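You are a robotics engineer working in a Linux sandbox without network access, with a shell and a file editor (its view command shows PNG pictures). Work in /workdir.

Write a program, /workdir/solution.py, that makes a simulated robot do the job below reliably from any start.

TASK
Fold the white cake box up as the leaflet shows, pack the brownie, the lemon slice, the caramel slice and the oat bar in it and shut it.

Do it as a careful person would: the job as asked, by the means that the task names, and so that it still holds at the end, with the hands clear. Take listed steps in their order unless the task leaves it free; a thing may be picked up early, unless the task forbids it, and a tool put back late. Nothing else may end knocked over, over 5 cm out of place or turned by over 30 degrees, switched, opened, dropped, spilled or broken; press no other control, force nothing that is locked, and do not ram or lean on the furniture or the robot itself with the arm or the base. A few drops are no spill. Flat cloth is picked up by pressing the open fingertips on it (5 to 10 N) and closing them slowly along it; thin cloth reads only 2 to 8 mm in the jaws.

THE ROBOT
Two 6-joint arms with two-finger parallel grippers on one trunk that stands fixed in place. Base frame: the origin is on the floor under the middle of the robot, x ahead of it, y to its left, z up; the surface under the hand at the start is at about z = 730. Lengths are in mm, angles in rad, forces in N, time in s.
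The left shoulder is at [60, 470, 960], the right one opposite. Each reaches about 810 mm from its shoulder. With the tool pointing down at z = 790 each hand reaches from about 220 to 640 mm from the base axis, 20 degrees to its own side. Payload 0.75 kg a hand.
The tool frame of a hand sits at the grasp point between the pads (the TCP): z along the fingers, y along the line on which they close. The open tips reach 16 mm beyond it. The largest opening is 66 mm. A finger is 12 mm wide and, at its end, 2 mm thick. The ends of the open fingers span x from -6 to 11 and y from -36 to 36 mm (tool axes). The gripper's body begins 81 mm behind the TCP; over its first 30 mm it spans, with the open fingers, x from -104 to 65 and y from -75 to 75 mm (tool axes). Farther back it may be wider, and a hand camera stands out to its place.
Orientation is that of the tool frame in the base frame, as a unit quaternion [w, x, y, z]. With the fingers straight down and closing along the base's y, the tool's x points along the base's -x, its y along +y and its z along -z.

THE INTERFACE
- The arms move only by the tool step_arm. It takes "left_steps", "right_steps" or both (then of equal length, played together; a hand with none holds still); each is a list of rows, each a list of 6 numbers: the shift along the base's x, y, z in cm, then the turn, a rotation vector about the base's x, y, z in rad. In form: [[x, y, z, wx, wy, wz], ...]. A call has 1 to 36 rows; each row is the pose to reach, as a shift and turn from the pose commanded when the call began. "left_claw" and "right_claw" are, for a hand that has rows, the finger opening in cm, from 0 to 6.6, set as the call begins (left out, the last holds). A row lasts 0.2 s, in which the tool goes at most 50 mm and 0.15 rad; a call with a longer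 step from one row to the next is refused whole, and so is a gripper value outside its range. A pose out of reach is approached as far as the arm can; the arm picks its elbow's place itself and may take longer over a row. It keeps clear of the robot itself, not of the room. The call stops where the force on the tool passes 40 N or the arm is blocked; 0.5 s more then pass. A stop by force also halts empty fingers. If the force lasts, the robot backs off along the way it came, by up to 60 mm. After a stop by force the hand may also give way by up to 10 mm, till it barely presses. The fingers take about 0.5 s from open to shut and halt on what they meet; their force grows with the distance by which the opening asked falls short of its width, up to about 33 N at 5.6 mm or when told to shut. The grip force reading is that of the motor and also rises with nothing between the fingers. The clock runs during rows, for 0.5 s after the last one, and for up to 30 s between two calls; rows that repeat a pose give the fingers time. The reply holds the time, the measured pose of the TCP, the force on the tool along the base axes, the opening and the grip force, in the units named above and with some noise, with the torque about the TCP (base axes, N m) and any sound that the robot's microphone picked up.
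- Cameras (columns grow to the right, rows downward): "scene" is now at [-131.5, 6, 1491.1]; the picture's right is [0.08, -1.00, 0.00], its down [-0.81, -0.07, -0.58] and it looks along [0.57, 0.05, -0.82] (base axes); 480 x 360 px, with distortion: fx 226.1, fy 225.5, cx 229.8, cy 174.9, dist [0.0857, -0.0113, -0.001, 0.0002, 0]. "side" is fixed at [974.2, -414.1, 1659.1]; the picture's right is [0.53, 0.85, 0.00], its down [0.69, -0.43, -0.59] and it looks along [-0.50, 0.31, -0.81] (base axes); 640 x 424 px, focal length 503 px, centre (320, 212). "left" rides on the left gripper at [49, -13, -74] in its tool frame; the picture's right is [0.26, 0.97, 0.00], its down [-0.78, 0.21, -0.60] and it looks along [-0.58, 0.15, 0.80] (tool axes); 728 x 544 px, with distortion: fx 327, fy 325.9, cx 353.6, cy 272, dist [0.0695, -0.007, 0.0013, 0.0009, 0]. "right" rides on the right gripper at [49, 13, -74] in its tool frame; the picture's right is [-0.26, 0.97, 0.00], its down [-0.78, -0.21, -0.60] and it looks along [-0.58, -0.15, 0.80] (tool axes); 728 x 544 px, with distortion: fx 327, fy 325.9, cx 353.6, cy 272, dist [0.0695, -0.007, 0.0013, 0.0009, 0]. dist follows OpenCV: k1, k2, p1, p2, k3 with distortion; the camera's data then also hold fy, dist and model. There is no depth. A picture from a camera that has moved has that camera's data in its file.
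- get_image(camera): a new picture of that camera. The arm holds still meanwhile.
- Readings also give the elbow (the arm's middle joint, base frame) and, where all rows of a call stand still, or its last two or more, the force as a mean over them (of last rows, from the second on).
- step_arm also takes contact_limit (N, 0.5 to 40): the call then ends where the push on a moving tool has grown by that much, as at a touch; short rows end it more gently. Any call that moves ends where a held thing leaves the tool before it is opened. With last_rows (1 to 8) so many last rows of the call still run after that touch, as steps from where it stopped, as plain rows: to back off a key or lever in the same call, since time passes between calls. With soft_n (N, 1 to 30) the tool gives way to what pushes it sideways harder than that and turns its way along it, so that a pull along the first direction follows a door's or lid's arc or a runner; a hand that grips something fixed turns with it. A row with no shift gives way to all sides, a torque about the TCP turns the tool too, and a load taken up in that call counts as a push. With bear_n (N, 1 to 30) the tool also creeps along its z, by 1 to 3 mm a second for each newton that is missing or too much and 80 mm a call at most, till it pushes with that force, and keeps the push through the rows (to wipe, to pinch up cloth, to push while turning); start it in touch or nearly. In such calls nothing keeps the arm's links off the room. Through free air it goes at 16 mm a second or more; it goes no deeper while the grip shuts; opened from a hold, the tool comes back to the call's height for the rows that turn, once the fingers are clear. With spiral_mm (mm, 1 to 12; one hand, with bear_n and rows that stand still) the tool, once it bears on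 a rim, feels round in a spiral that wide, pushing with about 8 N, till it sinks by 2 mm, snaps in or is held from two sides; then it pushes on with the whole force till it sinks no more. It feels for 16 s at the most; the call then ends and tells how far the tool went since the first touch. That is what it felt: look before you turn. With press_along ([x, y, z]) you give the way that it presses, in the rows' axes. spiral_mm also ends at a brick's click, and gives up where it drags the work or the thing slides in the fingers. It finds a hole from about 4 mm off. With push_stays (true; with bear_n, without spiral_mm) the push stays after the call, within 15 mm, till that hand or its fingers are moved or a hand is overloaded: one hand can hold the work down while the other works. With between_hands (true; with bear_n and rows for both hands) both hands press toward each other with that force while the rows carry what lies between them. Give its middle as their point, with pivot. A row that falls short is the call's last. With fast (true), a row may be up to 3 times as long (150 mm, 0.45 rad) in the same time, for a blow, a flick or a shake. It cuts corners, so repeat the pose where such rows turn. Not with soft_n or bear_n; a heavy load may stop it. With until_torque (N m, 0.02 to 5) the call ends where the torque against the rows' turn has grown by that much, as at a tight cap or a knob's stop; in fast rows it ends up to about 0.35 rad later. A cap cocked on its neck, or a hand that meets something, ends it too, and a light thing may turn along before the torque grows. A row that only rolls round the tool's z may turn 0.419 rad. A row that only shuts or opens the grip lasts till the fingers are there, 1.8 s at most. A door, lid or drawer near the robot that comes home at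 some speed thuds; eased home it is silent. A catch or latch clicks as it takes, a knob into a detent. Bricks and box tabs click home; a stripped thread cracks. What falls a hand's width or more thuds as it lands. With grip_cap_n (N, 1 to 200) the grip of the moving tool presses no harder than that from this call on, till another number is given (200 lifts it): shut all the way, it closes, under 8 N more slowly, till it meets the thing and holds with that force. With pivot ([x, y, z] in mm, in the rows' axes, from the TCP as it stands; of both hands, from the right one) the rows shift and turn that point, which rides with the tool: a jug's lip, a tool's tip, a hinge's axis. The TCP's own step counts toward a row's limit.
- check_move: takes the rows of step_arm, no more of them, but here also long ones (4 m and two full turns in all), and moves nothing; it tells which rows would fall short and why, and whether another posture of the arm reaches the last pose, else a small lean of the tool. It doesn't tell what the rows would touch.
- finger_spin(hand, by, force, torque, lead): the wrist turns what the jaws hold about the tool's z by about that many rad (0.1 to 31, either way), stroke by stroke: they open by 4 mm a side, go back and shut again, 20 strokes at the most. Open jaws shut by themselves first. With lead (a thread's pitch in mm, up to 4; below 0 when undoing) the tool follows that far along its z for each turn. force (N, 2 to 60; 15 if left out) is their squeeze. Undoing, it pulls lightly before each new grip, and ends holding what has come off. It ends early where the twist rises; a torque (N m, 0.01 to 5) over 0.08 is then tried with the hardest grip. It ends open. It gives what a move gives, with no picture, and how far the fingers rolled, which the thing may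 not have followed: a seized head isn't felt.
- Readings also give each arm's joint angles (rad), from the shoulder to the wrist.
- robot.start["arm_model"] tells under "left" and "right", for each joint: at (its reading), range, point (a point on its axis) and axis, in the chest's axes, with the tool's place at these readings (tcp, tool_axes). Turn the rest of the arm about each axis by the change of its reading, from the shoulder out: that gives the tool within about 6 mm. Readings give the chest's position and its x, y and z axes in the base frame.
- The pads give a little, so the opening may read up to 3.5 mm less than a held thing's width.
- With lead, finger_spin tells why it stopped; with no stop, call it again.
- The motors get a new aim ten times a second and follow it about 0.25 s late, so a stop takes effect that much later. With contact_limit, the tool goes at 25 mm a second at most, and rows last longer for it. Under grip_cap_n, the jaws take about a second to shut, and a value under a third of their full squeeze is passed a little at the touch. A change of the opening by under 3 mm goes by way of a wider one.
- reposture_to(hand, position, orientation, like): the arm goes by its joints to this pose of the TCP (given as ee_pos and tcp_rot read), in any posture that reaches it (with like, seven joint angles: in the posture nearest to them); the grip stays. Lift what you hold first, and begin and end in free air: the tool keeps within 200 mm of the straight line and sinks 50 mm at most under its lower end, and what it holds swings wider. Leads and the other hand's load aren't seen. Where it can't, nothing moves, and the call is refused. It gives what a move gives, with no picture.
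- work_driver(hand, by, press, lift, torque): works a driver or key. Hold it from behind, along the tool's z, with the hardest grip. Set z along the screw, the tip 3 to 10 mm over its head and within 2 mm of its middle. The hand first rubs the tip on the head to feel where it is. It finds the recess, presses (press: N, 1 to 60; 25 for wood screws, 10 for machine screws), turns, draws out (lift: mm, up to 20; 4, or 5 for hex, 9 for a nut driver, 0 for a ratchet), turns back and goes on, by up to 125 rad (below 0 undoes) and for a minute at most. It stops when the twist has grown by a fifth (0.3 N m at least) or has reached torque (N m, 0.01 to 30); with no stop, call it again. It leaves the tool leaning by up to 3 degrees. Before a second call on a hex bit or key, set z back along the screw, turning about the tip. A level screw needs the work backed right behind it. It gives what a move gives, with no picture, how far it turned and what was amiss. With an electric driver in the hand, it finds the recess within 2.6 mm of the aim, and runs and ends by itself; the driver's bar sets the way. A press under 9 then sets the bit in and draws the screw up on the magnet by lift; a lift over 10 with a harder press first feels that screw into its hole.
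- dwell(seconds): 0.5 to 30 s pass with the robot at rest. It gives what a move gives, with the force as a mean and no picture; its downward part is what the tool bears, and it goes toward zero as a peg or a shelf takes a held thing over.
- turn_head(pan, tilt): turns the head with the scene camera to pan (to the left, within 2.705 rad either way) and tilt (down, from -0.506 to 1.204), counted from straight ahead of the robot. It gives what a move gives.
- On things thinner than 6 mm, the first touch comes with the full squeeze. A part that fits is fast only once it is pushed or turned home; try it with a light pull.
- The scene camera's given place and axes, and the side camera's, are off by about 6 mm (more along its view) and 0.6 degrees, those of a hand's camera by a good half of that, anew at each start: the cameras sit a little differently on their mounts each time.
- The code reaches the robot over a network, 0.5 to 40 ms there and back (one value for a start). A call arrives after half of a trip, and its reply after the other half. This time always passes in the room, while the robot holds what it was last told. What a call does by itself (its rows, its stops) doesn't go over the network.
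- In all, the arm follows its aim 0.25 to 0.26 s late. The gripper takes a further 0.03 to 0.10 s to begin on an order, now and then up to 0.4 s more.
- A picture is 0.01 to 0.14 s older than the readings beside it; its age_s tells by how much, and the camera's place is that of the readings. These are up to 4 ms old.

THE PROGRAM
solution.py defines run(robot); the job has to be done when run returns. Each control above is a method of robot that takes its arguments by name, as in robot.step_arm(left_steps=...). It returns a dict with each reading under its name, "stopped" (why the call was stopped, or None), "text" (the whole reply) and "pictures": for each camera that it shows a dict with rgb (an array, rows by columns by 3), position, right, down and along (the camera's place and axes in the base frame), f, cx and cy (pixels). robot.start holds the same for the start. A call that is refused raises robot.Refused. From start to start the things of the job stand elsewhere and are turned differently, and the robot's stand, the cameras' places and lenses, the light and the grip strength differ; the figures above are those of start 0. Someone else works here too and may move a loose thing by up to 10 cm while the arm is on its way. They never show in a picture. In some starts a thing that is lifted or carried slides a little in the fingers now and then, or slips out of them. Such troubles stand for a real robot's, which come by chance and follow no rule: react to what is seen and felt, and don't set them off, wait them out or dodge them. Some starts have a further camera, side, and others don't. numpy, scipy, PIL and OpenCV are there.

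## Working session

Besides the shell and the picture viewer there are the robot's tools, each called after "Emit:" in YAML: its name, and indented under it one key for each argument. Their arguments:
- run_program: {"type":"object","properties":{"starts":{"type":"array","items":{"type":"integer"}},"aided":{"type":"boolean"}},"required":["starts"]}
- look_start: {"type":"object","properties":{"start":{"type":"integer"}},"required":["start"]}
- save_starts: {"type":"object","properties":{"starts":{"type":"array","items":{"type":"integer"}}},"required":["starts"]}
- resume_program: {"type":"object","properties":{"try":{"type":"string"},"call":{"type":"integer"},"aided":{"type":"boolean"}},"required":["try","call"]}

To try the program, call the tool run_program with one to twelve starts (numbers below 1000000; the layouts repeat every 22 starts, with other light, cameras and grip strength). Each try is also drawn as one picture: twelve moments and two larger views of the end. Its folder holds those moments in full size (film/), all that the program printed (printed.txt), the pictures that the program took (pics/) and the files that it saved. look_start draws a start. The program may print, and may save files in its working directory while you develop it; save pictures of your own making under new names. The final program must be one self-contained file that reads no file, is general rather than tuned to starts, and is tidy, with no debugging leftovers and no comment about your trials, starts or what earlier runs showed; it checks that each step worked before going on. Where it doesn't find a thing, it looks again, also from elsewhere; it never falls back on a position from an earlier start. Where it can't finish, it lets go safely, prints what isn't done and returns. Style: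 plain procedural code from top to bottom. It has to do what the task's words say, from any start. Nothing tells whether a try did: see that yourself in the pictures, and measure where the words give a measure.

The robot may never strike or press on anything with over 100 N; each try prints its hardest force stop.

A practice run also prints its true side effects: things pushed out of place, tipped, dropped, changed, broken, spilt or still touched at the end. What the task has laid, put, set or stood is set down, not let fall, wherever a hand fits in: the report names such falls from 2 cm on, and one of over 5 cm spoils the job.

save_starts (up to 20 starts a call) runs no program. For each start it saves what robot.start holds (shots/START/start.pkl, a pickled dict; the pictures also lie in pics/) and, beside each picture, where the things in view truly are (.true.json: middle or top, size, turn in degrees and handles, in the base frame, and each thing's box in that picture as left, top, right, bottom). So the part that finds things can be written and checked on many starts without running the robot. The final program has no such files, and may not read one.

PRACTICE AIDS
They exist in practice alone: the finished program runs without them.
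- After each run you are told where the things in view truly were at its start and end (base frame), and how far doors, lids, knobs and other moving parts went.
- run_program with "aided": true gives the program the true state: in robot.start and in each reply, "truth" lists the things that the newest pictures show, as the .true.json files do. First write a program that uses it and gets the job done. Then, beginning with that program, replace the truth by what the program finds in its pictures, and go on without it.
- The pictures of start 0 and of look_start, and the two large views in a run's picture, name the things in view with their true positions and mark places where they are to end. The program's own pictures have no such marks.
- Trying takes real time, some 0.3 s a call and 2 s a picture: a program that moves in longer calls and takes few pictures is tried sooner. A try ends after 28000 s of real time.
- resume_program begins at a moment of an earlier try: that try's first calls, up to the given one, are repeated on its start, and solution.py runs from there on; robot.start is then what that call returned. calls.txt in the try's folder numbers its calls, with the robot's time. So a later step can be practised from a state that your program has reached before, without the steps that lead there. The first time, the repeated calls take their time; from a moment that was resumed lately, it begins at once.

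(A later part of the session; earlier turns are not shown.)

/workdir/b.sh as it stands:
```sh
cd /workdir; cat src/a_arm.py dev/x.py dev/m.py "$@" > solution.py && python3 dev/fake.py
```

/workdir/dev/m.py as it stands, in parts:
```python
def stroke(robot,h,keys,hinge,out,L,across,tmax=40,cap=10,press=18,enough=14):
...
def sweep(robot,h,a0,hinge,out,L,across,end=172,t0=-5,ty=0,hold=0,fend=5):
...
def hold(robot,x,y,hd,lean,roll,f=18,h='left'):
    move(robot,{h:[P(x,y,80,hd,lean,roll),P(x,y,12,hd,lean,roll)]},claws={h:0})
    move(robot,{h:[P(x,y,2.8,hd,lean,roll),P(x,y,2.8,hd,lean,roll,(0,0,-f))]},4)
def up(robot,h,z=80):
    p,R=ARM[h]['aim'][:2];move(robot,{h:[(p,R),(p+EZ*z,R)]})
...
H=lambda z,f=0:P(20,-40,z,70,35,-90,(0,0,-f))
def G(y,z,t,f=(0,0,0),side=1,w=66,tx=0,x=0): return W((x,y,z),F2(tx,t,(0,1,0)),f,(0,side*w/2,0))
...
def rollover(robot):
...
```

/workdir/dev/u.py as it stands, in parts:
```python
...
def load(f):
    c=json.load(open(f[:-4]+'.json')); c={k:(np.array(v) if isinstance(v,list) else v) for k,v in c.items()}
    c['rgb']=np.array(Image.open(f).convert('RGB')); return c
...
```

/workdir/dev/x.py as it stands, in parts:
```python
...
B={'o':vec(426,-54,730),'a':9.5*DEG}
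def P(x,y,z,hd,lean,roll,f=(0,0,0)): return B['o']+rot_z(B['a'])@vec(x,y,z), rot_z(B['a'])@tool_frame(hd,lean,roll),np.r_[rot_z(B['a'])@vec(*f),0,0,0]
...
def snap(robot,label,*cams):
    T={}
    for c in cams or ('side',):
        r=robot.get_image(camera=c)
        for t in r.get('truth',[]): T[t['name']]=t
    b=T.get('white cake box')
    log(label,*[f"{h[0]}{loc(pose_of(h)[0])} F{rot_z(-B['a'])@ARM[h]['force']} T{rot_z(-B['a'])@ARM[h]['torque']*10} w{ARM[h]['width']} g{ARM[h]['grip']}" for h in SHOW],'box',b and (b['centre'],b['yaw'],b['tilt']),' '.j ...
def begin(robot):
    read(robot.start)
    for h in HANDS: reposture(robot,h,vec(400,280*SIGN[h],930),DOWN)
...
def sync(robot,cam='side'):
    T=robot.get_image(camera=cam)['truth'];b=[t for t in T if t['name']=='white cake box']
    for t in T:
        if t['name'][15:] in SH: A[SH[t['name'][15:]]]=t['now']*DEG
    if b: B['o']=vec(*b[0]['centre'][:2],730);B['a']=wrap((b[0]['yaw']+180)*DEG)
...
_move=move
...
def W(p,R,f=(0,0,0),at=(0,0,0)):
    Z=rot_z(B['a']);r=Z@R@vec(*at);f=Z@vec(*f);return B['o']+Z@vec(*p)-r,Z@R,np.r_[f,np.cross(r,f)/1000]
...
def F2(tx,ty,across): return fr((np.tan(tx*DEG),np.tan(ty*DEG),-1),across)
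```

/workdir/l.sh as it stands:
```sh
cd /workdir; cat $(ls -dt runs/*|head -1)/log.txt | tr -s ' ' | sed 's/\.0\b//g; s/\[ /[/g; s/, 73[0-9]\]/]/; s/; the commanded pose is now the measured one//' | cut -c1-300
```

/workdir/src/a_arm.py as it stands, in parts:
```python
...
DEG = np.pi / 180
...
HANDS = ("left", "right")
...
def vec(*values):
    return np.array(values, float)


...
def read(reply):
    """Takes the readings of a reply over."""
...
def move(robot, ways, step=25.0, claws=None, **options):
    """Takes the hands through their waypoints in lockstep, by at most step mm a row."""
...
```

```bash
cd /workdir && cat dev/x.py && cat dev/m.py && cat dev/e8.py dev/e9.py
```

```text
import pickle
np.set_printoptions(precision=1,suppress=True,linewidth=200)
LOG=[];SHOW=list(HANDS)
def log(*a):
    LOG.append(' '.join(str(x) for x in a)); open('log.txt','w').write('\n'.join(LOG)+'\n')
ARM['left']['offset']=vec(0.05,0,0.05,-0.42,-0.03,1.75)*DEG
ARM['right']['offset']=vec(-0.52,-0.08,0.05,0.83,0.76,-3.03)*DEG
B={'o':vec(426,-54,730),'a':9.5*DEG}
def P(x,y,z,hd,lean,roll,f=(0,0,0)): return B['o']+rot_z(B['a'])@vec(x,y,z), rot_z(B['a'])@tool_frame(hd,lean,roll),np.r_[rot_z(B['a'])@vec(*f),0,0,0]
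def loc(p): return rot_z(-B['a'])@(p-B['o'])
SH={'right side':'Sn','left side':'Sf','right front ear':'Efn','left front ear':'Eff','right back ear':'Ebn','left back ear':'Ebf','front wall':'F','wall top':'T','inner wall':'I','back wall':'B','lid':'L','lid flap':'Fl','right lid wing':'Wn','left lid wing':'Wf'}
def snap(robot,label,*cams):
    T={}
    for c in cams or ('side',):
        r=robot.get_image(camera=c)
        for t in r.get('truth',[]): T[t['name']]=t
    b=T.get('white cake box')
    log(label,*[f"{h[0]}{loc(pose_of(h)[0])} F{rot_z(-B['a'])@ARM[h]['force']} T{rot_z(-B['a'])@ARM[h]['torque']*10} w{ARM[h]['width']} g{ARM[h]['grip']}" for h in SHOW],'box',b and (b['centre'],b['yaw'],b['tilt']),' '.join(f"{v}={T['white cake box '+k]['now']:.0f}" for k,v in SH.items() if 'white cake box '+k in T and abs(T['white cake box '+k]['now'])>.5),*SOUNDS);SOUNDS.clear()
def begin(robot):
    read(robot.start)
    for h in HANDS: reposture(robot,h,vec(400,280*SIGN[h],930),DOWN)
def run(robot):
    try: exp(robot)
    except (GiveUp,robot.Refused) as e: log('FAIL',e); snap(robot,'end')
VERB=[0]
_play=play
def play(robot,paths,*a,**k):
    r=_play(robot,paths,*a,**k)
    if VERB[0]:
      for h in HANDS:
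        A=ARM[h];qc=inverse(h,*A['command']);s,b=slack(h,A['q'])
        log('  ',h[0],h in paths,'err',pose_of(h)[0]-A['aim'][0],'dq',wrap(A['q']+A['offset']-inverse(h,*A['aim']))/DEG,'lead',wrap(qc+s-A['q'])/b,'q',A['q'],A['force'])
    return r
def sync(robot,cam='side'):
    T=robot.get_image(camera=cam)['truth'];b=[t for t in T if t['name']=='white cake box']
    for t in T:
        if t['name'][15:] in SH: A[SH[t['name'][15:]]]=t['now']*DEG
    if b: B['o']=vec(*b[0]['centre'][:2],730);B['a']=wrap((b[0]['yaw']+180)*DEG)
def drag(robot,d):
    W=lambda z,f=0:{'left':[P(0,70,z,-70,30,0,(0,0,-f))],'right':[P(0,-170,z,60,10,0,(0,0,-f))]}
    move(robot,W(100),claws={'left':0,'right':0});move(robot,W(12));move(robot,W(2),5);move(robot,W(2,5))
    B['o']=B['o']+d
    move(robot,W(2,5),8);move(robot,W(40),8);sync(robot)
_move=move
def move(*a,**k):
    if not _move(*a,**k): raise GiveUp('stop')
def fr(along,across):
    z=unit(vec(*along));y=vec(*across);y=unit(y-z*(y@z));return np.column_stack([np.cross(y,z),y,z])
def W(p,R,f=(0,0,0),at=(0,0,0)):
    Z=rot_z(B['a']);r=Z@R@vec(*at);f=Z@vec(*f);return B['o']+Z@vec(*p)-r,Z@R,np.r_[f,np.cross(r,f)/1000]
def dragto(robot,x,y,a):
    Wy=lambda z,f=0:{'left':[P(0,110,z,-70,25,0,(0,0,-f))],'right':[P(0,-170,z,60,10,0,(0,0,-f))]}
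    for i in range(2):
        move(robot,Wy(40),claws={'left':0,'right':0});move(robot,Wy(12));move(robot,Wy(2),5);move(robot,Wy(2,5))
        B['o']=vec(x,y,730);B['a']=a*DEG
        move(robot,Wy(2,5),8);move(robot,Wy(40),8);sync(robot)
A={v:0 for v in SH.values()}
def fix(robot):
    for h in HANDS:
        if ARM[h]['unsure']:
            aim=ARM[h]['aim'];reposture(robot,h,*ARM[h]['command']);move(robot,{h:[aim]})
def F2(tx,ty,across): return fr((np.tan(tx*DEG),np.tan(ty*DEG),-1),across)
def stroke(robot,h,keys,hinge,out,L,across,tmax=40,cap=10,press=18,enough=14):
    out=vec(*out,0);s=np.sign(out@vec(*across))
    def Q(t,d,w,F=0,z=0,share=1):
        R=fr(out*np.sin(t*DEG)-EZ*np.cos(t*DEG),across)
        p=W(vec(*hinge,2.8+z)-out*d,R,(0,0,-F),(0,-s*w/2,0));p[2][3:]*=share;return p
    move(robot,{h:[Q(-2.5,10,66,0,70)]},claws={h:66})
    for cyc in range(4):
        fix(robot);sync(robot,h);a0=max(0,sum(A[k] for k in keys));log(keys,round(a0/DEG))
        if a0>enough*DEG or cyc>2: return a0
        d=61-L*np.cos(a0)
        move(robot,{h:[Q(-2.5,d,66,0,8)]})
        move(robot,{h:[Q(-2.5,d,66),Q(-2.5,d,66,press/2,share=0),Q(-2.5,d,66,press,share=.3)]},3)
        rel=lambda t:np.arcsin(min(.8,(L*np.sin(a0)+d*np.sin(t*DEG))/L))
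        w=lambda t:d*np.cos(t*DEG)+L*np.cos(rel(t))
        _move(robot,{h:[Q(-2.5,d,61,press,share=.5)]*4+[Q(t,d,w(t),press) for t in np.arange(0,tmax+1,2.5)]},4,claws={h:w(tmax)-12},grip_cap_n=cap)
        snap(robot,'top',h)
        move(robot,{h:[Q(tmax,d,w(tmax),0,3),Q(tmax,d,66,0,3),Q(-2.5,d,66,0,30)]},30,claws={h:66})
def sweep(robot,h,a0,hinge,out,L,across,end=172,t0=-5,ty=0,hold=0,fend=5):
    out=vec(*out,0);s=np.sign(out@vec(*across))
    def S(a,gap=0,load=1):
        t=np.interp(a,(40,90),(t0,0));R=fr(out*np.tan(t*DEG)+EY*np.tan(ty*DEG)-EZ,across)
        u=out*np.cos(a*DEG)+EZ*np.sin(a*DEG);n=EZ*np.cos(a*DEG)-out*np.sin(a*DEG)
        p=vec(*hinge,1.4)+(L*u-11*EZ if a<90 else (L-11)*u)-1.4*n+gap*out
        p[2]=max(p[2],3)
        return W(p,R,load*(n*np.interp(a,(a0,a0+20,end-12,end),(0,5,5,fend))-u*np.interp(a,(35,60),(5,0))),(0,s*33,0))
    p=S(a0,6,0);move(robot,{h:[(p[0]+EZ*30,p[1]),p]},15)
    move(robot,{h:[S(a0)]+[S(a) for a in np.linspace(a0,end,30)]},8)
    if hold: robot.dwell(seconds=hold)
    snap(robot,'swept',h)
    p=S(end,0,0)
    move(robot,{h:[S(a,0,0) for a in (150,130,110,90)]+[(S(90,10,0)[0]+EZ*z,p[1]) for z in (0,40)]},15)
def hold(robot,x,y,hd,lean,roll,f=18,h='left'):
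    move(robot,{h:[P(x,y,80,hd,lean,roll),P(x,y,12,hd,lean,roll)]},claws={h:0})
    move(robot,{h:[P(x,y,2.8,hd,lean,roll),P(x,y,2.8,hd,lean,roll,(0,0,-f))]},4)
def up(robot,h,z=80):
    p,R=ARM[h]['aim'][:2];move(robot,{h:[(p,R),(p+EZ*z,R)]})
def sides(robot):
    h='right';SHOW[:]=[h]
    hold(robot,0,100,-70,40,0)
    for s,k in ((-1,'Sn'),(1,'Sf')):
        a0=stroke(robot,h,[k],(s*101.6,-70),(s,0),51.2,(-1,0,0))
        for f in (7,11,15):
            sweep(robot,h,min(80,a0/DEG),(s*101.6,-55),(s,0),51.2,(-1,0,0),t0=-10,ty=20*(s>0),hold=10,end=148,fend=f)
            sync(robot,h);a0=A[k];log(k,a0/DEG)
            if a0>88*DEG: break
    up(robot,'left')
def ears(robot):
    SHOW[:]=HANDS
    for s in (1,-1):
        sync(robot)
        def E(h,x,y,z=30):
            e=SIGN[h];lean={'left':45 if s>0 else 35,'right':45}[h]
            return W((s*(101.6+x),e*(83+y),z),F2(0,-e*lean,(e,0,0)))
        l,r=HANDS
        move(robot,{l:[E(l,0,-20,80)],r:[E(r,26,28,80)]},claws={l:50,r:0})
        move(robot,{l:[E(l,0,-20,25)],r:[E(r,26,28)]},12)
        move(robot,{l:[E(l,0,-20,25)]*3},claws={l:0},grip_cap_n=200)
        snap(robot,'hold')
        for h in (r,l):
            if h==l:
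                move(robot,{l:[E(l,0,-20,25),E(l,0,-10,70),E(l,24,28,70)]},15,claws={l:20})
                move(robot,{l:[E(l,24,28,70),E(l,24,28)]},15,claws={l:0})
            _move(robot,{h:[E(h,-20,28),E(h,-32,15)]},8)
            _move(robot,{h:[E(h,-20,15),E(h,-7,15),E(h,-7,0),E(h,-7,-10),E(h,-7,-20),E(h,-7,-33)]},15,claws={h:52})
            if h==r:
                _move(robot,{h:[E(h,-3,-35)]*3},15,claws={h:0})
                B['o']=vec(402,-70,730);B['a']=0
                _move(robot,{r:[E(r,-3,-35)],l:[E(l,0,-20,25)]},10)
            else: _move(robot,{h:[E(h,-4,-33)]*3},15,claws={h:9})
            snap(robot,'pinch')
        move(robot,{h:[E(h,-15,-35),E(h,-15,-10,70),E(h,-15,-10,90)] for h in HANDS},15,claws={l:52,r:52})
        snap(robot,'rel');fix(robot);sync(robot)
        move(robot,{l:[E(l,0,40,100)],r:[E(r,0,-80,80),E(r,0,-80,22)]},claws={r:40})
        _move(robot,{r:[E(r,0,-80,22)]*3},claws={r:0})
        move(robot,{r:[E(r,0,-80,22)]*2+[E(r,0,-80,90)]},claws={r:40})
        snap(robot,'square')
H=lambda z,f=0:P(20,-40,z,70,35,-90,(0,0,-f))
def G(y,z,t,f=(0,0,0),side=1,w=66,tx=0,x=0): return W((x,y,z),F2(tx,t,(0,1,0)),f,(0,side*w/2,0))
def front(robot):
    l,r=HANDS;SHOW[:]=[l];sync(robot)
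    move(robot,{r:[P(20,-100,120,70,35,-90)]},claws={r:0})
    stroke(robot,l,'TI',(-45,142),(0,1),54,(0,1,0),tmax=30,enough=7)
    move(robot,{r:[H(100),H(12)],l:[G(205,30,-20),G(205,10,-45)]})
    move(robot,{r:[H(2.8),H(2.8,18)],l:[G(202,2,-45),G(184,2,-45)]},4)
    snap(robot,'edge',l)
    def arc(a):
        u=vec(0,np.cos(a*DEG),np.sin(a*DEG))
        p=vec(0,86.6,0)+u*np.interp(a,(0,30,70),(98,90,85))
        return G(p[1],p[2],np.interp(a,(30,70),(-45,-35)))
    _move(robot,{l:[arc(a) for a in range(5,91,5)]},10)
    snap(robot,'a90')
    move(robot,{l:[G(110,100,-35),G(140,125,-35),G(220,110,-35)]},15)
    snap(robot,'rel')
def rollover(robot):
    l,r=HANDS;SHOW[:]=[l]
    def roll(F,T,I,t,tx,c=3):
        d=lambda a:vec(np.cos(a*DEG),np.sin(a*DEG))
        p=vec(86.6,1.4)+51.2*d(F)+6.7*d(F+T)+32*d(F+T+I)+c*d(F+T+I-90)
        return G(*p,t,side=-1,w=50,tx=tx,x=24)
    move(robot,{l:[G(195,120,-35,side=-1,w=50),G(195,55,-35,side=-1,w=50,x=24)]},claws={l:50})
    _move(robot,{l:[roll(*a) for a in ((40,0,0,-35,0),(55,3,3,-35,0),(70,8,8,-35,0),(76,15,10,-35,5),(78,30,10,-32,10),(78,45,10,-29,15),(78,60,10,-26,20),(78,75,10,-23,25),(80,88,10,-20,28))]},8)
    snap(robot,'level')
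    K=lambda y,z,t,w,f=(0,0,0):G(y,z,t,f,side=-1,w=w,tx=30,x=24)
    _move(robot,{l:[K(78,53,-20,50,(0,0,-6))]},4)
    snap(robot,'back')
    _move(robot,{l:[K(74,68,-20,50,(0,0,-2)),K(56,66,-15,50,(0,-3,-3)),K(54,58,-15,50,(0,0,-5))]},4)
    snap(robot,'in')
    _move(robot,{l:[K(54,50,-10,50,(0,2,-5)),K(57,42,-5,50,(0,4,-4)),K(60,36,0,50,(0,5,-2))]},4)
    snap(robot,'down')
    _move(robot,{l:[K(83.2,33,0,0)]*3},claws={l:0},grip_cap_n=200)
    snap(robot,'shut')
    _move(robot,{l:[K(83.2,z,0,0,(0,0,-15)) for z in (33,30,27,24,21,18,15)]},claws={l:0},grip_cap_n=9)
    snap(robot,'cap')
    _move(robot,{l:[K(83.2,15,0,0,(0,0,-5))]*3},claws={l:0},grip_cap_n=200)
    snap(robot,'shut')
def exp(robot):
    begin(robot);dragto(robot,398,-75,0);sides(robot);ears(robot);front(robot)
def exp(robot):
    begin(robot);B['o']=vec(405,-66,730);B['a']=0;front(robot);rollover(robot)
```

```bash
cd /workdir && sed -n '/^def rollover/,$p' runs/040_start13/solution.py; cat runs/040_start13/log.txt | tail -12 | cut -c1-330; cat dev/fake.py; cat dev/v.py; cat dev/u.py; tail -30 runs/044_start13/calls.txt
```

```text
top l[-45.2 162.4  17.1] F[-6.  11.5 23.1] T[-7.1  1.5 -1.4] w58.2 g9.3 box ([402.0, -63.0, 732.0], -179.0, 0) Sn=85 Efn=100 Eff=88 Ebn=103 Ebf=102 T=17 I=19
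TI 6
top l[-44.3 161.2  17. ] F[-3.6  9.7 22.5] T[-6.6  2.1 -2.3] w58.2 g8.2 box ([402.0, -63.0, 732.0], -179.0, 0) Sn=85 Efn=101 Eff=88 Ebn=102 Ebf=102 T=18 I=24
TI 8
edge l[  2.5 164.   24.2] F[-4.5  6.3  6.1] T[ 0.8  0.3 -1.4] w65.9 g0.1 box ([405.0, -63.0, 731.0], -179.0, 0) Sn=85 Sf=82 Efn=89 Eff=88 Ebn=102 Ebf=102 T=4 I=6
a90 l[  5.1  64.4 103.7] F[-5.8  8.3  0.8] T[ 0.3 -0.9 -0.2] w65.9 g0.0 box ([405.0, -63.0, 731.0], -179.0, 0) Sn=85 Sf=82 Efn=89 Eff=88 Ebn=102 Ebf=102 F=80 T=11 I=14
rel l[  0.9 193.1 129.9] F[ 7.2 -5.6 -2.3] T[0.7 0.6 0. ] w65.9 g0.0 box ([405.0, -63.0, 731.0], -179.0, 0) Sn=85 Sf=82 Efn=89 Eff=88 Ebn=102 Ebf=102 F=37 T=5 I=8
level l[32.2 79.7 57.7] F[-4.9  8.7  7.2] T[-2.   0.2 -0.9] w50.0 g0.1 box ([405.0, -63.0, 731.0], -179.0, 0) Sn=85 Sf=82 Efn=104 Eff=98 Ebn=102 Ebf=102 F=91 T=54 I=22
in l[34.5 73.2 52.4] F[-4.5 12.   8.5] T[-1.8  0.1 -1.5] w49.2 g0.1 box ([405.0, -63.0, 731.0], -179.0, 0) Sn=85 Sf=83 Efn=103 Eff=98 Ebn=102 Ebf=102 F=91 T=53 I=39
down l[24.2 75.6 34.8] F[-4.3  5.5  4.6] T[-1.4 -0.4 -1.2] w50.3 g1.0 box ([405.0, -63.0, 731.0], -179.0, 0) Sn=86 Sf=85 Efn=89 Eff=89 Ebn=102 Ebf=102 F=87 T=57 I=70
shut l[26.5 84.1 33.6] F[-11.7  19.5  17.7] T[ 1.2  2.2 -0.7] w8.0 g24.7 box ([406.0, -64.0, 731.0], -179.0, 0) Sn=88 Sf=88 Efn=90 Eff=90 Ebn=102 Ebf=102 F=90 T=61 I=119
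rel l[23.3 82.5 89.6] F[-0.3  0.8 -3.5] T[-0.9 -0.6  0.6] w39.9 g0.0 box ([405.0, -67.0, 731.0], -179.0, 0) Sn=88 Sf=88 Efn=88 Eff=88 Ebn=102 Ebf=102 F=53 T=32 I=67
import pickle,os,sys,numpy as np
_G={};exec(compile(open('/workdir/solution.py').read(),'solution.py','exec'),_G);globals().update({k:v for k,v in _G.items() if k[0]!='_'})
from scipy.spatial import cKDTree
def blk(*r): return np.stack(np.meshgrid(*[np.linspace(a,b,2+int((b-a)/22)) for a,b in r]),-1).reshape(-1,3)
BODY=np.vstack([blk((-20,20),(-75,75),(-111,-81)),blk((-104,0),(-25,25),(-135,-81)),blk((0,68),(-32,32),(-111,-66)),blk((-35,35),(-35,35),(-230,-111))])
WORST={'gap':(999,),'low':(999,)}
class Fake:
    class Refused(Exception): pass
    def __init__(s):
        s.start=pickle.load(open('/workdir/shots/13/start.pkl','rb'));s.c={h:(vec(400,280*SIGN[h],930),DOWN) for h in HANDS};s.w={h:66 for h in HANDS};s.n=0;s.seen=set()
    def rep(s):
        s.n+=1;r=dict(s.start,stopped=None,text='');B=_G['B']
        for h in HANDS:
            p,R=s.c[h];x,y,z,w=Rotation.from_matrix(R).as_quat();r[h+'_ee_pos']=p;r[h+'_tcp_rot']=[w,x,y,z];r[h+'_width']=s.w[h]
        r['truth']=[dict(name='white cake box',centre=list(B['o']),yaw=B['a']/DEG-180,tilt=0)];return r
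    def chk(s,h):
        p,R=s.c[h];t=p+R@TIP;q=inverse(h,t,R);bad=[]
        if q[2]<.4 or q[1]>1.2: bad.append('reach')
        if q[4]<.2 or q[4]>2.2: bad.append('pitch')
        if abs(q[5])>2.9 or abs(q[3])>2.9: bad.append('roll')
        for b in bad:
            k=(h,b,len(_G['LOG']))
            if k not in s.seen: s.seen.add(k);print(h,b,'after',_G['LOG'][-1][:12] if _G['LOG'] else '',len(_G['LOG']),t.round(),q.round(2).tolist())
    def reposture_to(s,hand,position,orientation):
        w,x,y,z=orientation;s.c[hand]=np.array(position),Rotation.from_quat([x,y,z,w]).as_matrix();s.chk(hand);return s.rep()
    def step_arm(s,**k):
        c0=dict(s.c)
        for h in HANDS:
            if h+'_claw' in k: s.w[h]=k[h+'_claw']*10
        for i in range(max(len(k.get(h+'_steps',[])) for h in HANDS)):
            for h in HANDS:
                if h+'_steps' in k: r=k[h+'_steps'][i];p,R=c0[h];s.c[h]=p+np.array(r[:3])*10,rot(r[3:])@R;s.chk(h)
            a,b=[BODY@s.c[h][1].T+s.c[h][0] for h in HANDS];d=cKDTree(a).query(b)[0].min();low=min(a[:,2].min(),b[:,2].min())-730
            WORST['gap']=min(WORST['gap'],(round(d),s.n,_G['LOG'][-1][:12] if _G['LOG'] else ''));WORST['low']=min(WORST['low'],(round(low),s.n))
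        return s.rep()
    def get_image(s,**k): return s.rep()
    dwell=turn_head=get_image
os.makedirs('/tmp/fk',exist_ok=True);os.chdir('/tmp/fk');f=Fake();_G['run'](f);print('dry ok',f.n,WORST,[l for l in _G['LOG'] if 'FAIL' in l])
from u import *
import sys,os
# usage: v.py cams [first last] [cols scale] [run]
run=os.environ.get('RUN') or sorted(glob.glob('runs/*'),key=os.path.getmtime)[-1]
cams=sys.argv[1].split(',')
f=[x for x in sorted(glob.glob(run+'/pics/*.png'),key=lambda x:int(x.split('/')[-1].split('_')[0])) if '/000_' not in x and any(c in x.split('/')[-1] for c in cams)]
n=len(f)
if len(sys.argv)>2: f=eval('f['+sys.argv[2]+']') if ':' in sys.argv[2] else [f[int(i)] for i in sys.argv[2].split(',')]
cols=int(sys.argv[3]) if len(sys.argv)>3 else 4
sheet(f,'pics/a.png',cols,scale=min(1,2.1/cols));print(run,n)
import numpy as np, json, cv2, glob, pickle
from PIL import Image, ImageOps
def load(f):
    c=json.load(open(f[:-4]+'.json')); c={k:(np.array(v) if isinstance(v,list) else v) for k,v in c.items()}
    c['rgb']=np.array(Image.open(f).convert('RGB')); return c
def proj(c,P):
    R=np.array([c['right'],c['down'],c['along']]); q=(np.asarray(P,float)-c['position'])@R.T
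    x=q[...,0]/q[...,2]; y=q[...,1]/q[...,2]
    k1,k2,p1,p2,k3=c.get('dist',np.zeros(5)); r=x*x+y*y; g=1+k1*r+k2*r*r+k3*r**3
    return np.stack([c['f']*(x*g+2*p1*x*y+p2*(r+2*x*x))+c['cx'],c.get('fy',c['f'])*(y*g+p1*(r+2*y*y)+2*p2*x*y)+c['cy']],-1)
def sheet(files,out,cols=2,rot=True,scale=1):
    ims=[]
    for f in files:
        im=Image.open(f).convert('RGB') if isinstance(f,str) else Image.fromarray(f)
        a=np.array(im).astype(float); a=np.clip(a*235/np.percentile(a,99.5),0,255).astype(np.uint8)
        if rot and isinstance(f,str) and ('left' in f or 'right' in f): a=a[::-1,::-1]
        a=cv2.resize(a,(int(728*scale),int(544*scale)),interpolation=cv2.INTER_AREA if a.shape[1]>728*scale else cv2.INTER_CUBIC)
        if isinstance(f,str): cv2.putText(a,f.split('/')[-1][:-4],(4,16),0,.5,(255,255,0),1)
        ims.append(a)
    while len(ims)%cols: ims.append(ims[0]*0)
    Image.fromarray(np.vstack([np.hstack(ims[i:i+cols]) for i in range(0,len(ims),cols)])).save(out)
122 217.5 s step_arm
123 217.5 s get_image
124 218.3 s step_arm
125 219.8 s step_arm
126 224.2 s step_arm
127 224.2 s get_image
128 226.6 s step_arm
129 226.6 s get_image
130 228.9 s step_arm
131 231.1 s step_arm
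132 231.1 s get_image
133 235.2 s step_arm
134 235.3 s get_image
135 238.0 s step_arm
136 238.0 s get_image
137 239.6 s step_arm
138 245.1 s step_arm
139 245.1 s get_image
140 246.9 s step_arm
141 246.9 s get_image
142 249.8 s step_arm
143 249.8 s get_image
144 251.8 s step_arm
145 251.8 s get_image
146 252.9 s step_arm
147 252.9 s get_image
148 254.8 s step_arm
149 254.8 s get_image
150 256.0 s step_arm
151 256.0 s get_image
```

View /workdir/start0/pics/000_side.png

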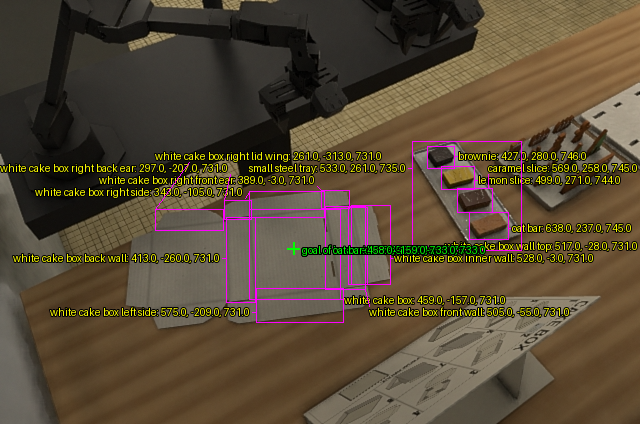

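```bash
cd /workdir && tail -42 runs/040_start13/solution.py; tail -32 runs/040_start13/calls.txt | tr '\n' ';'; ls runs/040_start13 runs/040_start13/pics | tail -30 | tr '\n' ' '; python3 - <<'E'
import json
t=json.load(open('shots/13/pics/000_side.true.json')) if __import__('os').path.exists('shots/13/pics/000_side.true.json') else None
for x in (t if isinstance(t,list) else t.get('things',t)):
    if 'box' in x['name']: print(json.dumps(x)[:420])
E
```

```text
            else: _move(robot,{h:[E(h,-4,-33)]*3},15,claws={h:9})
            snap(robot,'pinch')
        move(robot,{h:[E(h,-15,-35),E(h,-15,-10,70),E(h,-15,-10,90)] for h in HANDS},15,claws={l:52,r:52})
        snap(robot,'rel');fix(robot);sync(robot)
        move(robot,{l:[E(l,0,40,100)],r:[E(r,0,-80,80),E(r,0,-80,22)]},claws={r:40})
        _move(robot,{r:[E(r,0,-80,22)]*3},claws={r:0})
        move(robot,{r:[E(r,0,-80,22)]*2+[E(r,0,-80,90)]},claws={r:40})
        snap(robot,'square')
def front(robot):
    l,r=HANDS;SHOW[:]=[l];sync(robot)
    H=lambda z,f=0:P(20,-40,z,70,35,-90,(0,0,-f))
    def G(y,z,t,f=(0,0,0),side=1,w=66,tx=0,x=0): return W((x,y,z),F2(tx,t,(0,1,0)),f,(0,side*w/2,0))
    move(robot,{r:[P(20,-100,120,70,35,-90)]},claws={r:0})
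    stroke(robot,l,'TI',(-45,142),(0,1),54,(0,1,0),tmax=30,enough=7)
    move(robot,{r:[H(100),H(12)],l:[G(205,30,-20),G(205,10,-45)]})
    move(robot,{r:[H(2.8),H(2.8,18)],l:[G(202,2,-45),G(184,2,-45)]},4)
    snap(robot,'edge',l)
    def arc(a):
        u=vec(0,np.cos(a*DEG),np.sin(a*DEG))
        p=vec(0,86.6,0)+u*np.interp(a,(0,30,70),(98,90,85))
        return G(p[1],p[2],np.interp(a,(30,70),(-45,-35)))
    _move(robot,{l:[arc(a) for a in range(5,91,5)]},10)
    snap(robot,'a90')
    move(robot,{l:[G(110,100,-35),G(140,125,-35),G(220,110,-35)]},15)
    snap(robot,'rel')
    def roll(F,T,I,t,tx,c=3):
        d=lambda a:vec(np.cos(a*DEG),np.sin(a*DEG))
        p=vec(86.6,1.4)+51.2*d(F)+6.7*d(F+T)+32*d(F+T+I)+c*d(F+T+I-90)
        return G(*p,t,side=-1,w=50,tx=tx,x=24)
    move(robot,{l:[G(195,120,-35,side=-1,w=50),G(195,55,-35,side=-1,w=50,x=24)]},claws={l:50})
    _move(robot,{l:[roll(*a) for a in ((40,0,0,-35,0),(55,3,3,-35,0),(70,8,8,-35,0),(76,15,10,-35,5),(78,30,10,-32,10),(78,45,10,-29,15),(78,60,10,-26,20),(78,75,10,-23,25),(80,88,10,-20,28))]},8)
    snap(robot,'level')
    _move(robot,{l:[roll(*a) for a in ((90,82,10,-18,30),(91,89,15,-15,30))]},4)
    snap(robot,'in')
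    _move(robot,{l:[roll(*a) for a in ((91,89,30,-10,30),(91,89,45,-6,30),(91,89,55,-3,30))]},4)
    snap(robot,'down')
    _move(robot,{l:[G(83.2,z,0,w=0,tx=30,x=24) for z in (28,25,22,21,21,21)]},claws={l:0},grip_cap_n=200)
    snap(robot,'shut')
    move(robot,{l:[G(83.2,z,0,w=0,tx=30,x=24) for z in (21,21,90)],r:[H(2.8),H(5),H(100)]},claws={l:40})
    snap(robot,'rel','side',l,r)
def exp(robot):
    begin(robot);dragto(robot,398,-75,0);sides(robot);ears(robot);front(robot)
116 209.8 s step_arm;117 211.5 s step_arm;118 215.9 s step_arm;119 215.9 s get_image;120 218.3 s step_arm;121 218.3 s get_image;122 219.0 s step_arm;123 220.5 s step_arm;124 224.5 s step_arm;125 224.5 s get_image;126 226.8 s step_arm;127 226.8 s get_image;128 229.2 s step_arm;129 231.3 s step_arm;130 231.3 s get_image;131 235.5 s step_arm;132 235.5 s get_image;133 238.3 s step_arm;134 238.3 s get_image;135 239.8 s step_arm;136 245.3 s step_arm;137 245.4 s get_image;138 247.0 s step_arm;139 247.0 s get_image;140 248.7 s step_arm;141 248.8 s get_image;142 250.5 s step_arm;143 250.5 s get_image;144 253.1 s step_arm;145 253.1 s get_image;146 253.1 s get_image;147 253.1 s get_image;139_left.json 139_left.png 143_left.json 143_left.png 145_left.json 145_left.png 150_left.json 150_left.png 152_left.json 152_left.png 155_left.json 155_left.png 158_side.json 158_side.png 160_side.json 160_side.png 163_side.json 163_side.png 165_side.json 165_side.png 168_side.json 168_side.png 170_side.json 170_side.png 172_side.json 172_side.png 173_left.json 173_left.png 174_right.json 174_right.png {"name": "white cake box", "centre": [426.0, -54.0, 731.0], "size": [203.0, 173.0, 3.0], "yaw": -171.0, "tilt": 0, "foot_top_z": [730.0, 733.0], "box": [268, 170, 381, 256]}
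{"name": "white cake box inside", "top": [426.0, -56.0, 733.0], "size": [176.0, 136.0], "yaw": -171.0}
{"name": "white cake box right front ear", "centre": [282.0, 36.0, 731.0], "handles": [[282.0, 59.0, 731.0]], "moves": "turns", "axis": [0.99, 0.16, 0.0], "pivot": [286.0, 7.0, 731.0], "now": -0.0, "shut_open": [90.0, 0.0], "box": [346, 255, 376, 285]}
{"name": "white cake box right side", "centre": [300.0, -75.0, 731.0], "moves": "turns", "axis": [-0.16, 0.99, 0.0], "pivot": [326.0, -71.0, 731.0], "now": 0.0, "shut_open": [90.0, 0.0], "box": [355, 197, 401, 263]}
{"name": "white cake box front wall", "centre": [407.0, 57.0, 731.0], "moves": "turns", "axis": [0.99, 0.16, 0.0], "pivot": [411.0, 31.0, 731.0], "now": -0.0, "shut_open": [90.0, 0.0], "box": [257, 225, 354, 277]}
{"name": "white cake box wall top", "centre": [402.0, 85.0, 731.0], "moves": "turns", "axis": [0.99, 0.16, 0.0], "pivot": [403.0, 82.0, 731.0], "now": -0.0, "shut_open": [90.0, 0.0], "box": [258, 244, 344, 278]}
{"name": "white cake box right back ear", "centre": [319.0, -185.0, 731.0], "handles": [[327.0, -206.0, 731.0]], "moves": "turns", "axis": [-0.99, -0.16, 0.0], "pivot": [313.0, -157.0, 731.0], "now": 0.0, "shut_open": [90.0, 0.0], "box": [381, 180, 405, 204]}
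```

```bash
cd /workdir && python3 - <<'E'
s=open('dev/m.py').read()
i=s.index('def rollover')
s=s[:i]+'''def rollover(robot,X=-50,TX=20):
    l,r=HANDS;SHOW[:]=[l]
    def roll(F,T,I,t,tx,c=3):
        d=lambda a:vec(np.cos(a*DEG),np.sin(a*DEG))
        p=vec(86.6,1.4)+51.2*d(F)+6.7*d(F+T)+32*d(F+T+I)+c*d(F+T+I-90)
        return G(*p,t,side=-1,w=50,tx=tx*TX/30,x=X)
    move(robot,{l:[G(195,120,-35,side=-1,w=50),G(195,55,-35,side=-1,w=50,x=X)]},claws={l:50})
    _move(robot,{l:[roll(*a) for a in ((40,0,0,-35,0),(55,3,3,-35,0),(70,8,8,-35,0),(76,15,10,-35,5),(78,30,10,-32,10),(78,45,10,-29,15),(78,60,10,-26,20),(78,75,10,-23,25),(80,88,10,-20,28))]},8)
    snap(robot,'level')
    _move(robot,{l:[roll(*a) for a in ((90,82,10,-18,30),(91,89,15,-15,30))]},4)
    snap(robot,'in')
    _move(robot,{l:[roll(*a) for a in ((91,89,30,-10,30),(91,89,45,-6,30),(91,89,55,-3,30))]},4)
    snap(robot,'down')
    K=lambda z,f=0:G(83.2,z,0,(0,0,-f),w=0,tx=TX,x=X)
    _move(robot,{l:[K(z) for z in (28,28,28,28)]},claws={l:0},grip_cap_n=200)
    snap(robot,'shut')
    SHOW[:]=HANDS
    Q=lambda z,f=0:P(70,81,z,60,30,-90,(0,0,-f))
    _move(robot,{r:[H(2.8),H(5),H(80),Q(80),Q(62)]})
    snap(robot,'over','side',r)
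    for f in (10,20,30):
        _move(robot,{r:[Q(56,f)]*2},3)
        snap(robot,'press')
    _move(robot,{l:[K(28)]*3},claws={l:0},grip_cap_n=8)
    snap(robot,'cap')
    _move(robot,{l:[K(28)]*3},claws={l:66},grip_cap_n=200)
    snap(robot,'open')
    _move(robot,{l:[K(28),K(100)],r:[Q(56),Q(100)]})
    snap(robot,'rel','side',l,r)
'''
open('dev/m.py','w').write(s)
E
./b.sh dev/e9.py
```

```text
dry ok 57 {'gap': (2, 40, 'shut l[-48.3'), 'low': (24, 25)} []
```

Emit:
resume_program:
  try: "040_start13"
  call: 111
  aided: true

```text
start 13: the program ran to its end; ended at 261 s after 51 calls; force stops 0; side effects: none; picture: runs/045_start13/film.png
truly, at the start (base frame, mm): white cake box middle [426.0, -54.0, 731.0], turned -171.0 degrees; brownie middle [276.0, 260.0, 746.0], turned -93.0 degrees; white cake box inside top [426.0, -56.0, 733.0], turned -171.0 degrees; lemon slice middle [348.0, 259.0, 744.0], turned -98.0 degrees; caramel slice middle [420.0, 253.0, 745.0], turned -100.0 degrees; oat bar middle [491.0, 239.0, 745.0], turned -94.0 degrees; chimney biscuit middle [468.0, 478.0, 766.0], turned -90.0 degrees; white cake box right front ear middle [282.0, 36.0, 731.0], turned to -0.0 degrees (shut 90.0, open 0.0); white cake box right side middle [300.0, -75.0, 731.0], turned to 0.0 degrees (shut 90.0, open 0.0); forked tree biscuit middle [516.0, 478.0, 776.0], turned -90.0 degrees; forked tree biscuit middle [564.0, 478.0, 776.0], turned -90.0 degrees; white cake box front wall middle [407.0, 57.0, 731.0], turned to -0.0 degrees (shut 90.0, open 0.0); white cake box wall top middle [402.0, 85.0, 731.0], turned to -0.0 degrees (shut 90.0, open 0.0); snowman biscuit middle [516.0, 563.0, 775.0], turned -90.0 degrees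; white cake box right back ear middle [319.0, -185.0, 731.0], turned to 0.0 degrees (shut 90.0, open 0.0); fence biscuit middle [468.0, 563.0, 760.0], turned -90.0 degrees
truly, at the end (base frame, mm): white cake box middle [408.0, -65.0, 732.0], turned -178.0 degrees; brownie middle [276.0, 260.0, 746.0], turned -93.0 degrees; white cake box inside top [408.0, -67.0, 733.0], turned -178.0 degrees; lemon slice middle [348.0, 259.0, 744.0], turned -98.0 degrees; caramel slice middle [420.0, 253.0, 745.0], turned -100.0 degrees; oat bar middle [491.0, 239.0, 745.0], turned -94.0 degrees; white cake box wall top middle [405.0, 18.0, 783.0], turned to 89.8 degrees (shut 90.0, open 0.0); white cake box right front ear middle [332.0, 16.0, 757.0], turned to 89.6 degrees (shut 90.0, open 0.0); white cake box inner wall middle [405.0, 15.0, 757.0], turned to 89.4 degrees (shut 90.0, open 0.0); white cake box front wall middle [404.0, 22.0, 757.0], turned to 89.4 degrees (shut 90.0, open 0.0); white cake box left side middle [509.0, -61.0, 757.0], turned to 89.2 degrees (shut 90.0, open 0.0); white cake box right side middle [306.0, -69.0, 757.0], turned to 89.2 degrees (shut 90.0, open 0.0); white cake box left back ear middle [484.0, -139.0, 757.0], turned to 102.2 degrees (shut 90.0, open 0.0); white cake box right back ear middle [336.0, -145.0, 757.0], turned to 102.5 degrees (shut 90.0, open 0.0); white cake box back wall middle [412.0, -177.0, 732.0], turned to -0.1 degrees (shut 90.0, open 0.0); small steel tray middle [383.0, 252.0, 735.0], turned -96.0 degrees
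truly, parts that move: white cake box right front ear turns from 90 (shut) to 0 (open) degrees: -0 at the start, -0 to 103.8 on the way, 89.6 at the end; white cake box right side turns from 90 (shut) to 0 (open) degrees: 0 at the start, 0 to 89.2 on the way, 89.2 at the end; white cake box front wall turns from 90 (shut) to 0 (open) degrees: -0 at the start, -0.2 to 91.4 on the way, 89.4 at the end; white cake box wall top turns from 90 (shut) to 0 (open) degrees: -0 at the start, -0 to 89.8 on the way, 89.8 at the end; white cake box right back ear turns from 90 (shut) to 0 (open) degrees: 0 at the start, 0 to 102.7 on the way, 102.5 at the end; white cake box inner wall turns from 90 (shut) to 0 (open) degrees: 0 at the start, 0 to 121.3 on the way, 89.4 at the end; white cake box back wall turns from 90 (shut) to 0 (open) degrees: -0 at the start, -1.5 to 0.1 on the way, -0.1 at the end; white cake box left front ear turns from 90 (shut) to 0 (open) degrees: 88.3 at the start, 88.3 to 98.6 on the way, 89.6 at the end
```

```bash
cd /workdir && ./l.sh | tail -12
```

```text
rel l[1.3 193.7 129.7] F[5.8 -5.7 -2.5] T[0.3 0.7 0.2] w66.2 g0.1 box ([404, -66], -179, 0) Sn=85 Sf=82 Efn=89 Eff=88 Ebn=102 Ebf=102 F=36 T=5 I=8
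level l[-43.3 78.3 56.7] F[-2.9 7.9 6. ] T[-2. -0.1 -0.3] w50.2 g0.1 box ([404, -66], -179, 0) Sn=85 Sf=82 Efn=104 Eff=99 Ebn=102 Ebf=102 F=91 T=52 I=22
in l[-41.3 71.3 49.9] F[-3.3 10.3 9.7] T[-2.3 0.6 -1.6] w49.5 g0 box ([404, -66], -179, 0) Sn=85 Sf=83 Efn=103 Eff=98 Ebn=102 Ebf=102 F=91 T=51 I=42
down l[-42.9 77.9 36.1] F[-0.5 4.9 6. ] T[-2.6 0. -0.3] w50.2 g0.9 box ([404, -66], -179, 0) Sn=85 Sf=85 Efn=94 Eff=94 Ebn=102 Ebf=102 F=90 T=52 I=73
shut l[-44.5 83.6 35.4] F[-3.9 10.3 8.3] T[0.4 -0.7 0.2] w8.1 g25.1 box ([404, -66], -179, 0) Sn=88 Sf=88 Efn=90 Eff=90 Ebf=102 F=90 T=57 I=121
over l[-44.5 83.2 35.4] F[-2.9 8. 8.9] T[1.8 1.5 0.9] w7.8 g25.4 r[64.2 78.8 57.9] F[-8.5 -9.1 3.7] T[-0.1 0.1 0.4] w0 g0.6 box ([404, -67], -179, 0) Sn=88 Sf=88 Efn=90 Eff=90 Ebf=102 F=90 T=57 I=121
press l[-43.1 84. 35. ] F[-2. 9.3 8.6] T[-0.6 -0.8 1.5] w7.7 g25 r[66.1 81. 57.2] F[-5.6 -4.7 19.1] T[0.3 4. 0.8] w0 g0.5 box ([406, -66], -178, 2) Sn=88 Sf=88 Efn=90 Eff=90 Ebf=102 F=90 T=59 I=120 B=-2
press l[-42.9 84. 34.9] F[-1.8 6.9 7.4] T[1.7 0.1 1.9] w7.7 g25 r[66.1 81.1 57. ] F[-9.2 -9.3 27.4] T[1.9 3.3 1. ] w0 g0.1 box ([407, -66], -178, 2) Sn=88 Sf=88 Efn=90 Eff=90 Ebf=102 F=90 T=60 I=120 B=-2
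press l[-42.8 83.6 34.8] F[-2.3 7.1 7.4] T[1.6 0.4 1.3] w7.7 g24.6 r[66.2 80.6 56.7] F[-5.1 -5.4 37.1] T[2.8 2.6 1. ] w0 g0 box ([407, -66], -178, 1) Sn=88 Sf=88 Efn=90 Eff=90 Ebf=102 F=90 T=60 I=119 B=-2
cap l[-42.8 83.5 32.4] F[1.2 1. 5.8] T[0.7 -1.4 1.3] w9 g8.1 r[66.1 79.7 54.4] F[-2.5 -2.6 34.8] T[3.1 3.5 0. ] w0 g0.2 box ([407, -66], -178, 1) Sn=89 Sf=89 Efn=90 Eff=90 Ebf=102 F=90 T=84 I=97 B=-1 heard: click, click
open l[-51. 84.3 27.7] F[0.7 -1.5 1.8] T[1.2 0.8 -0.6] w65.9 g0 r[66. 79.5 53.7] F[-3.8 -4.6 32.5] T[4.3 1.8 -0.1] w0 g0 box ([407, -66], -178, 0) Sn=89 Sf=89 Efn=90 Eff=90 Ebf=102 F=90 T=89 I=90
rel l[-50.2 81.8 100. ] F[-1.2 0.9 -3.6] T[-0.9 -0.4 0.4] w65.9 g0 r[72.3 79.8 99.9] F[-1. 0. -4.] T[0.7 -0.5 0.5] w0 g0 box ([408, -65], -178, 0) Sn=89 Sf=89 Efn=90 Eff=90 Ebn=102 Ebf=102 F=89 T=90 I=89
```

```bash
cd /workdir && tail -3 runs/045_start13/calls.txt; python3 dev/v.py side,left,right -4: 2
```

```text
160 261.2 s get_image
161 261.2 s get_image
162 261.2 s get_image
runs/045_start13 24
```

View /workdir/pics/a.png

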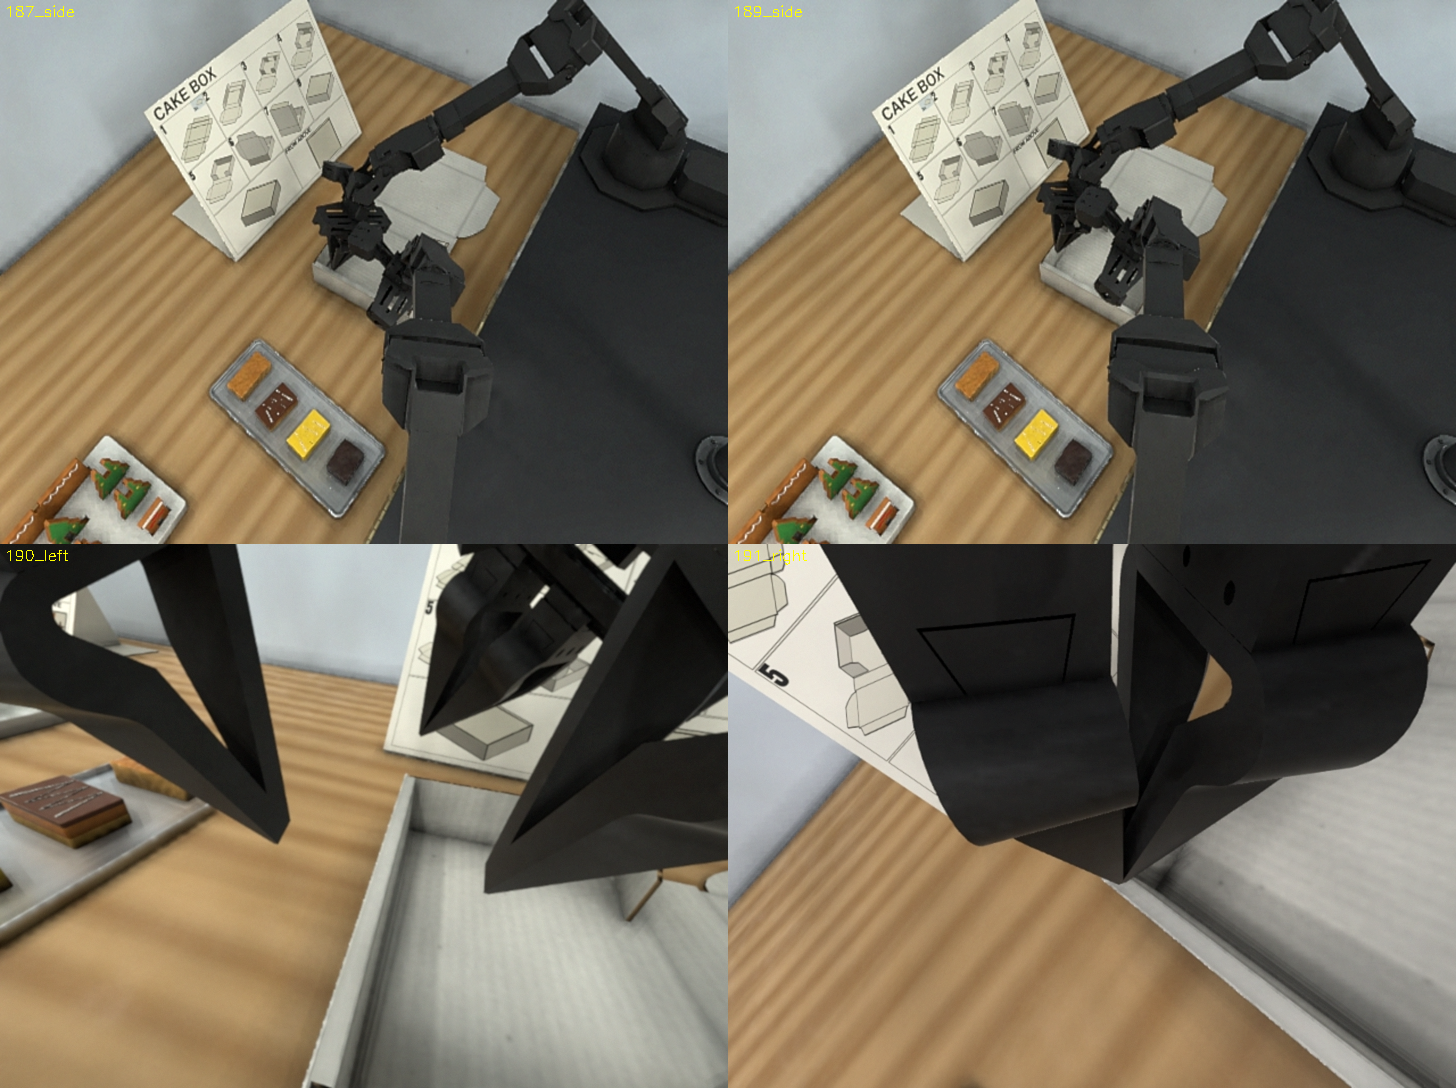

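```bash
cd /workdir && cat >> dev/m.py <<'E'
def wings(robot):
    h='right';SHOW[:]=[h];sync(robot)
    move(robot,{h:[W((0,-220,120),F2(0,0,(-1,0,0)))],'left':[P(0,100,120,-70,30,0)]})
    hold(robot,0,0,-70,30,0,25)
    for s,k in ((-1,'Wn'),(1,'Wf')):
        a0=stroke(robot,h,[k],(s*97.1,-215),(s,0),43.2,(-1,0,0))
        sweep(robot,h,min(80,a0/DEG),(s*97.1,-215),(s,0),43.2,(-1,0,0),t0=-10,hold=10,end=160,fend=8)
        snap(robot,'rel','side',h)
    a0=stroke(robot,h,['Fl'],(0,-301.3),(0,-1),43.2,(0,1,0))
    sweep(robot,h,min(80,a0/DEG),(0,-301.3),(0,-1),43.2,(0,1,0),t0=-10,hold=10,end=170,fend=9)
    snap(robot,'rel','side',h)
E
cat > dev/e10.py <<'E'
def exp(robot):
    begin(robot);B['o']=vec(405,-66,730);B['a']=0;wings(robot);up(robot,'left',120)
E
./b.sh dev/e10.py
```

```text
dry ok 88 {'gap': (58, 4, ''), 'low': (4, 5)} []
```

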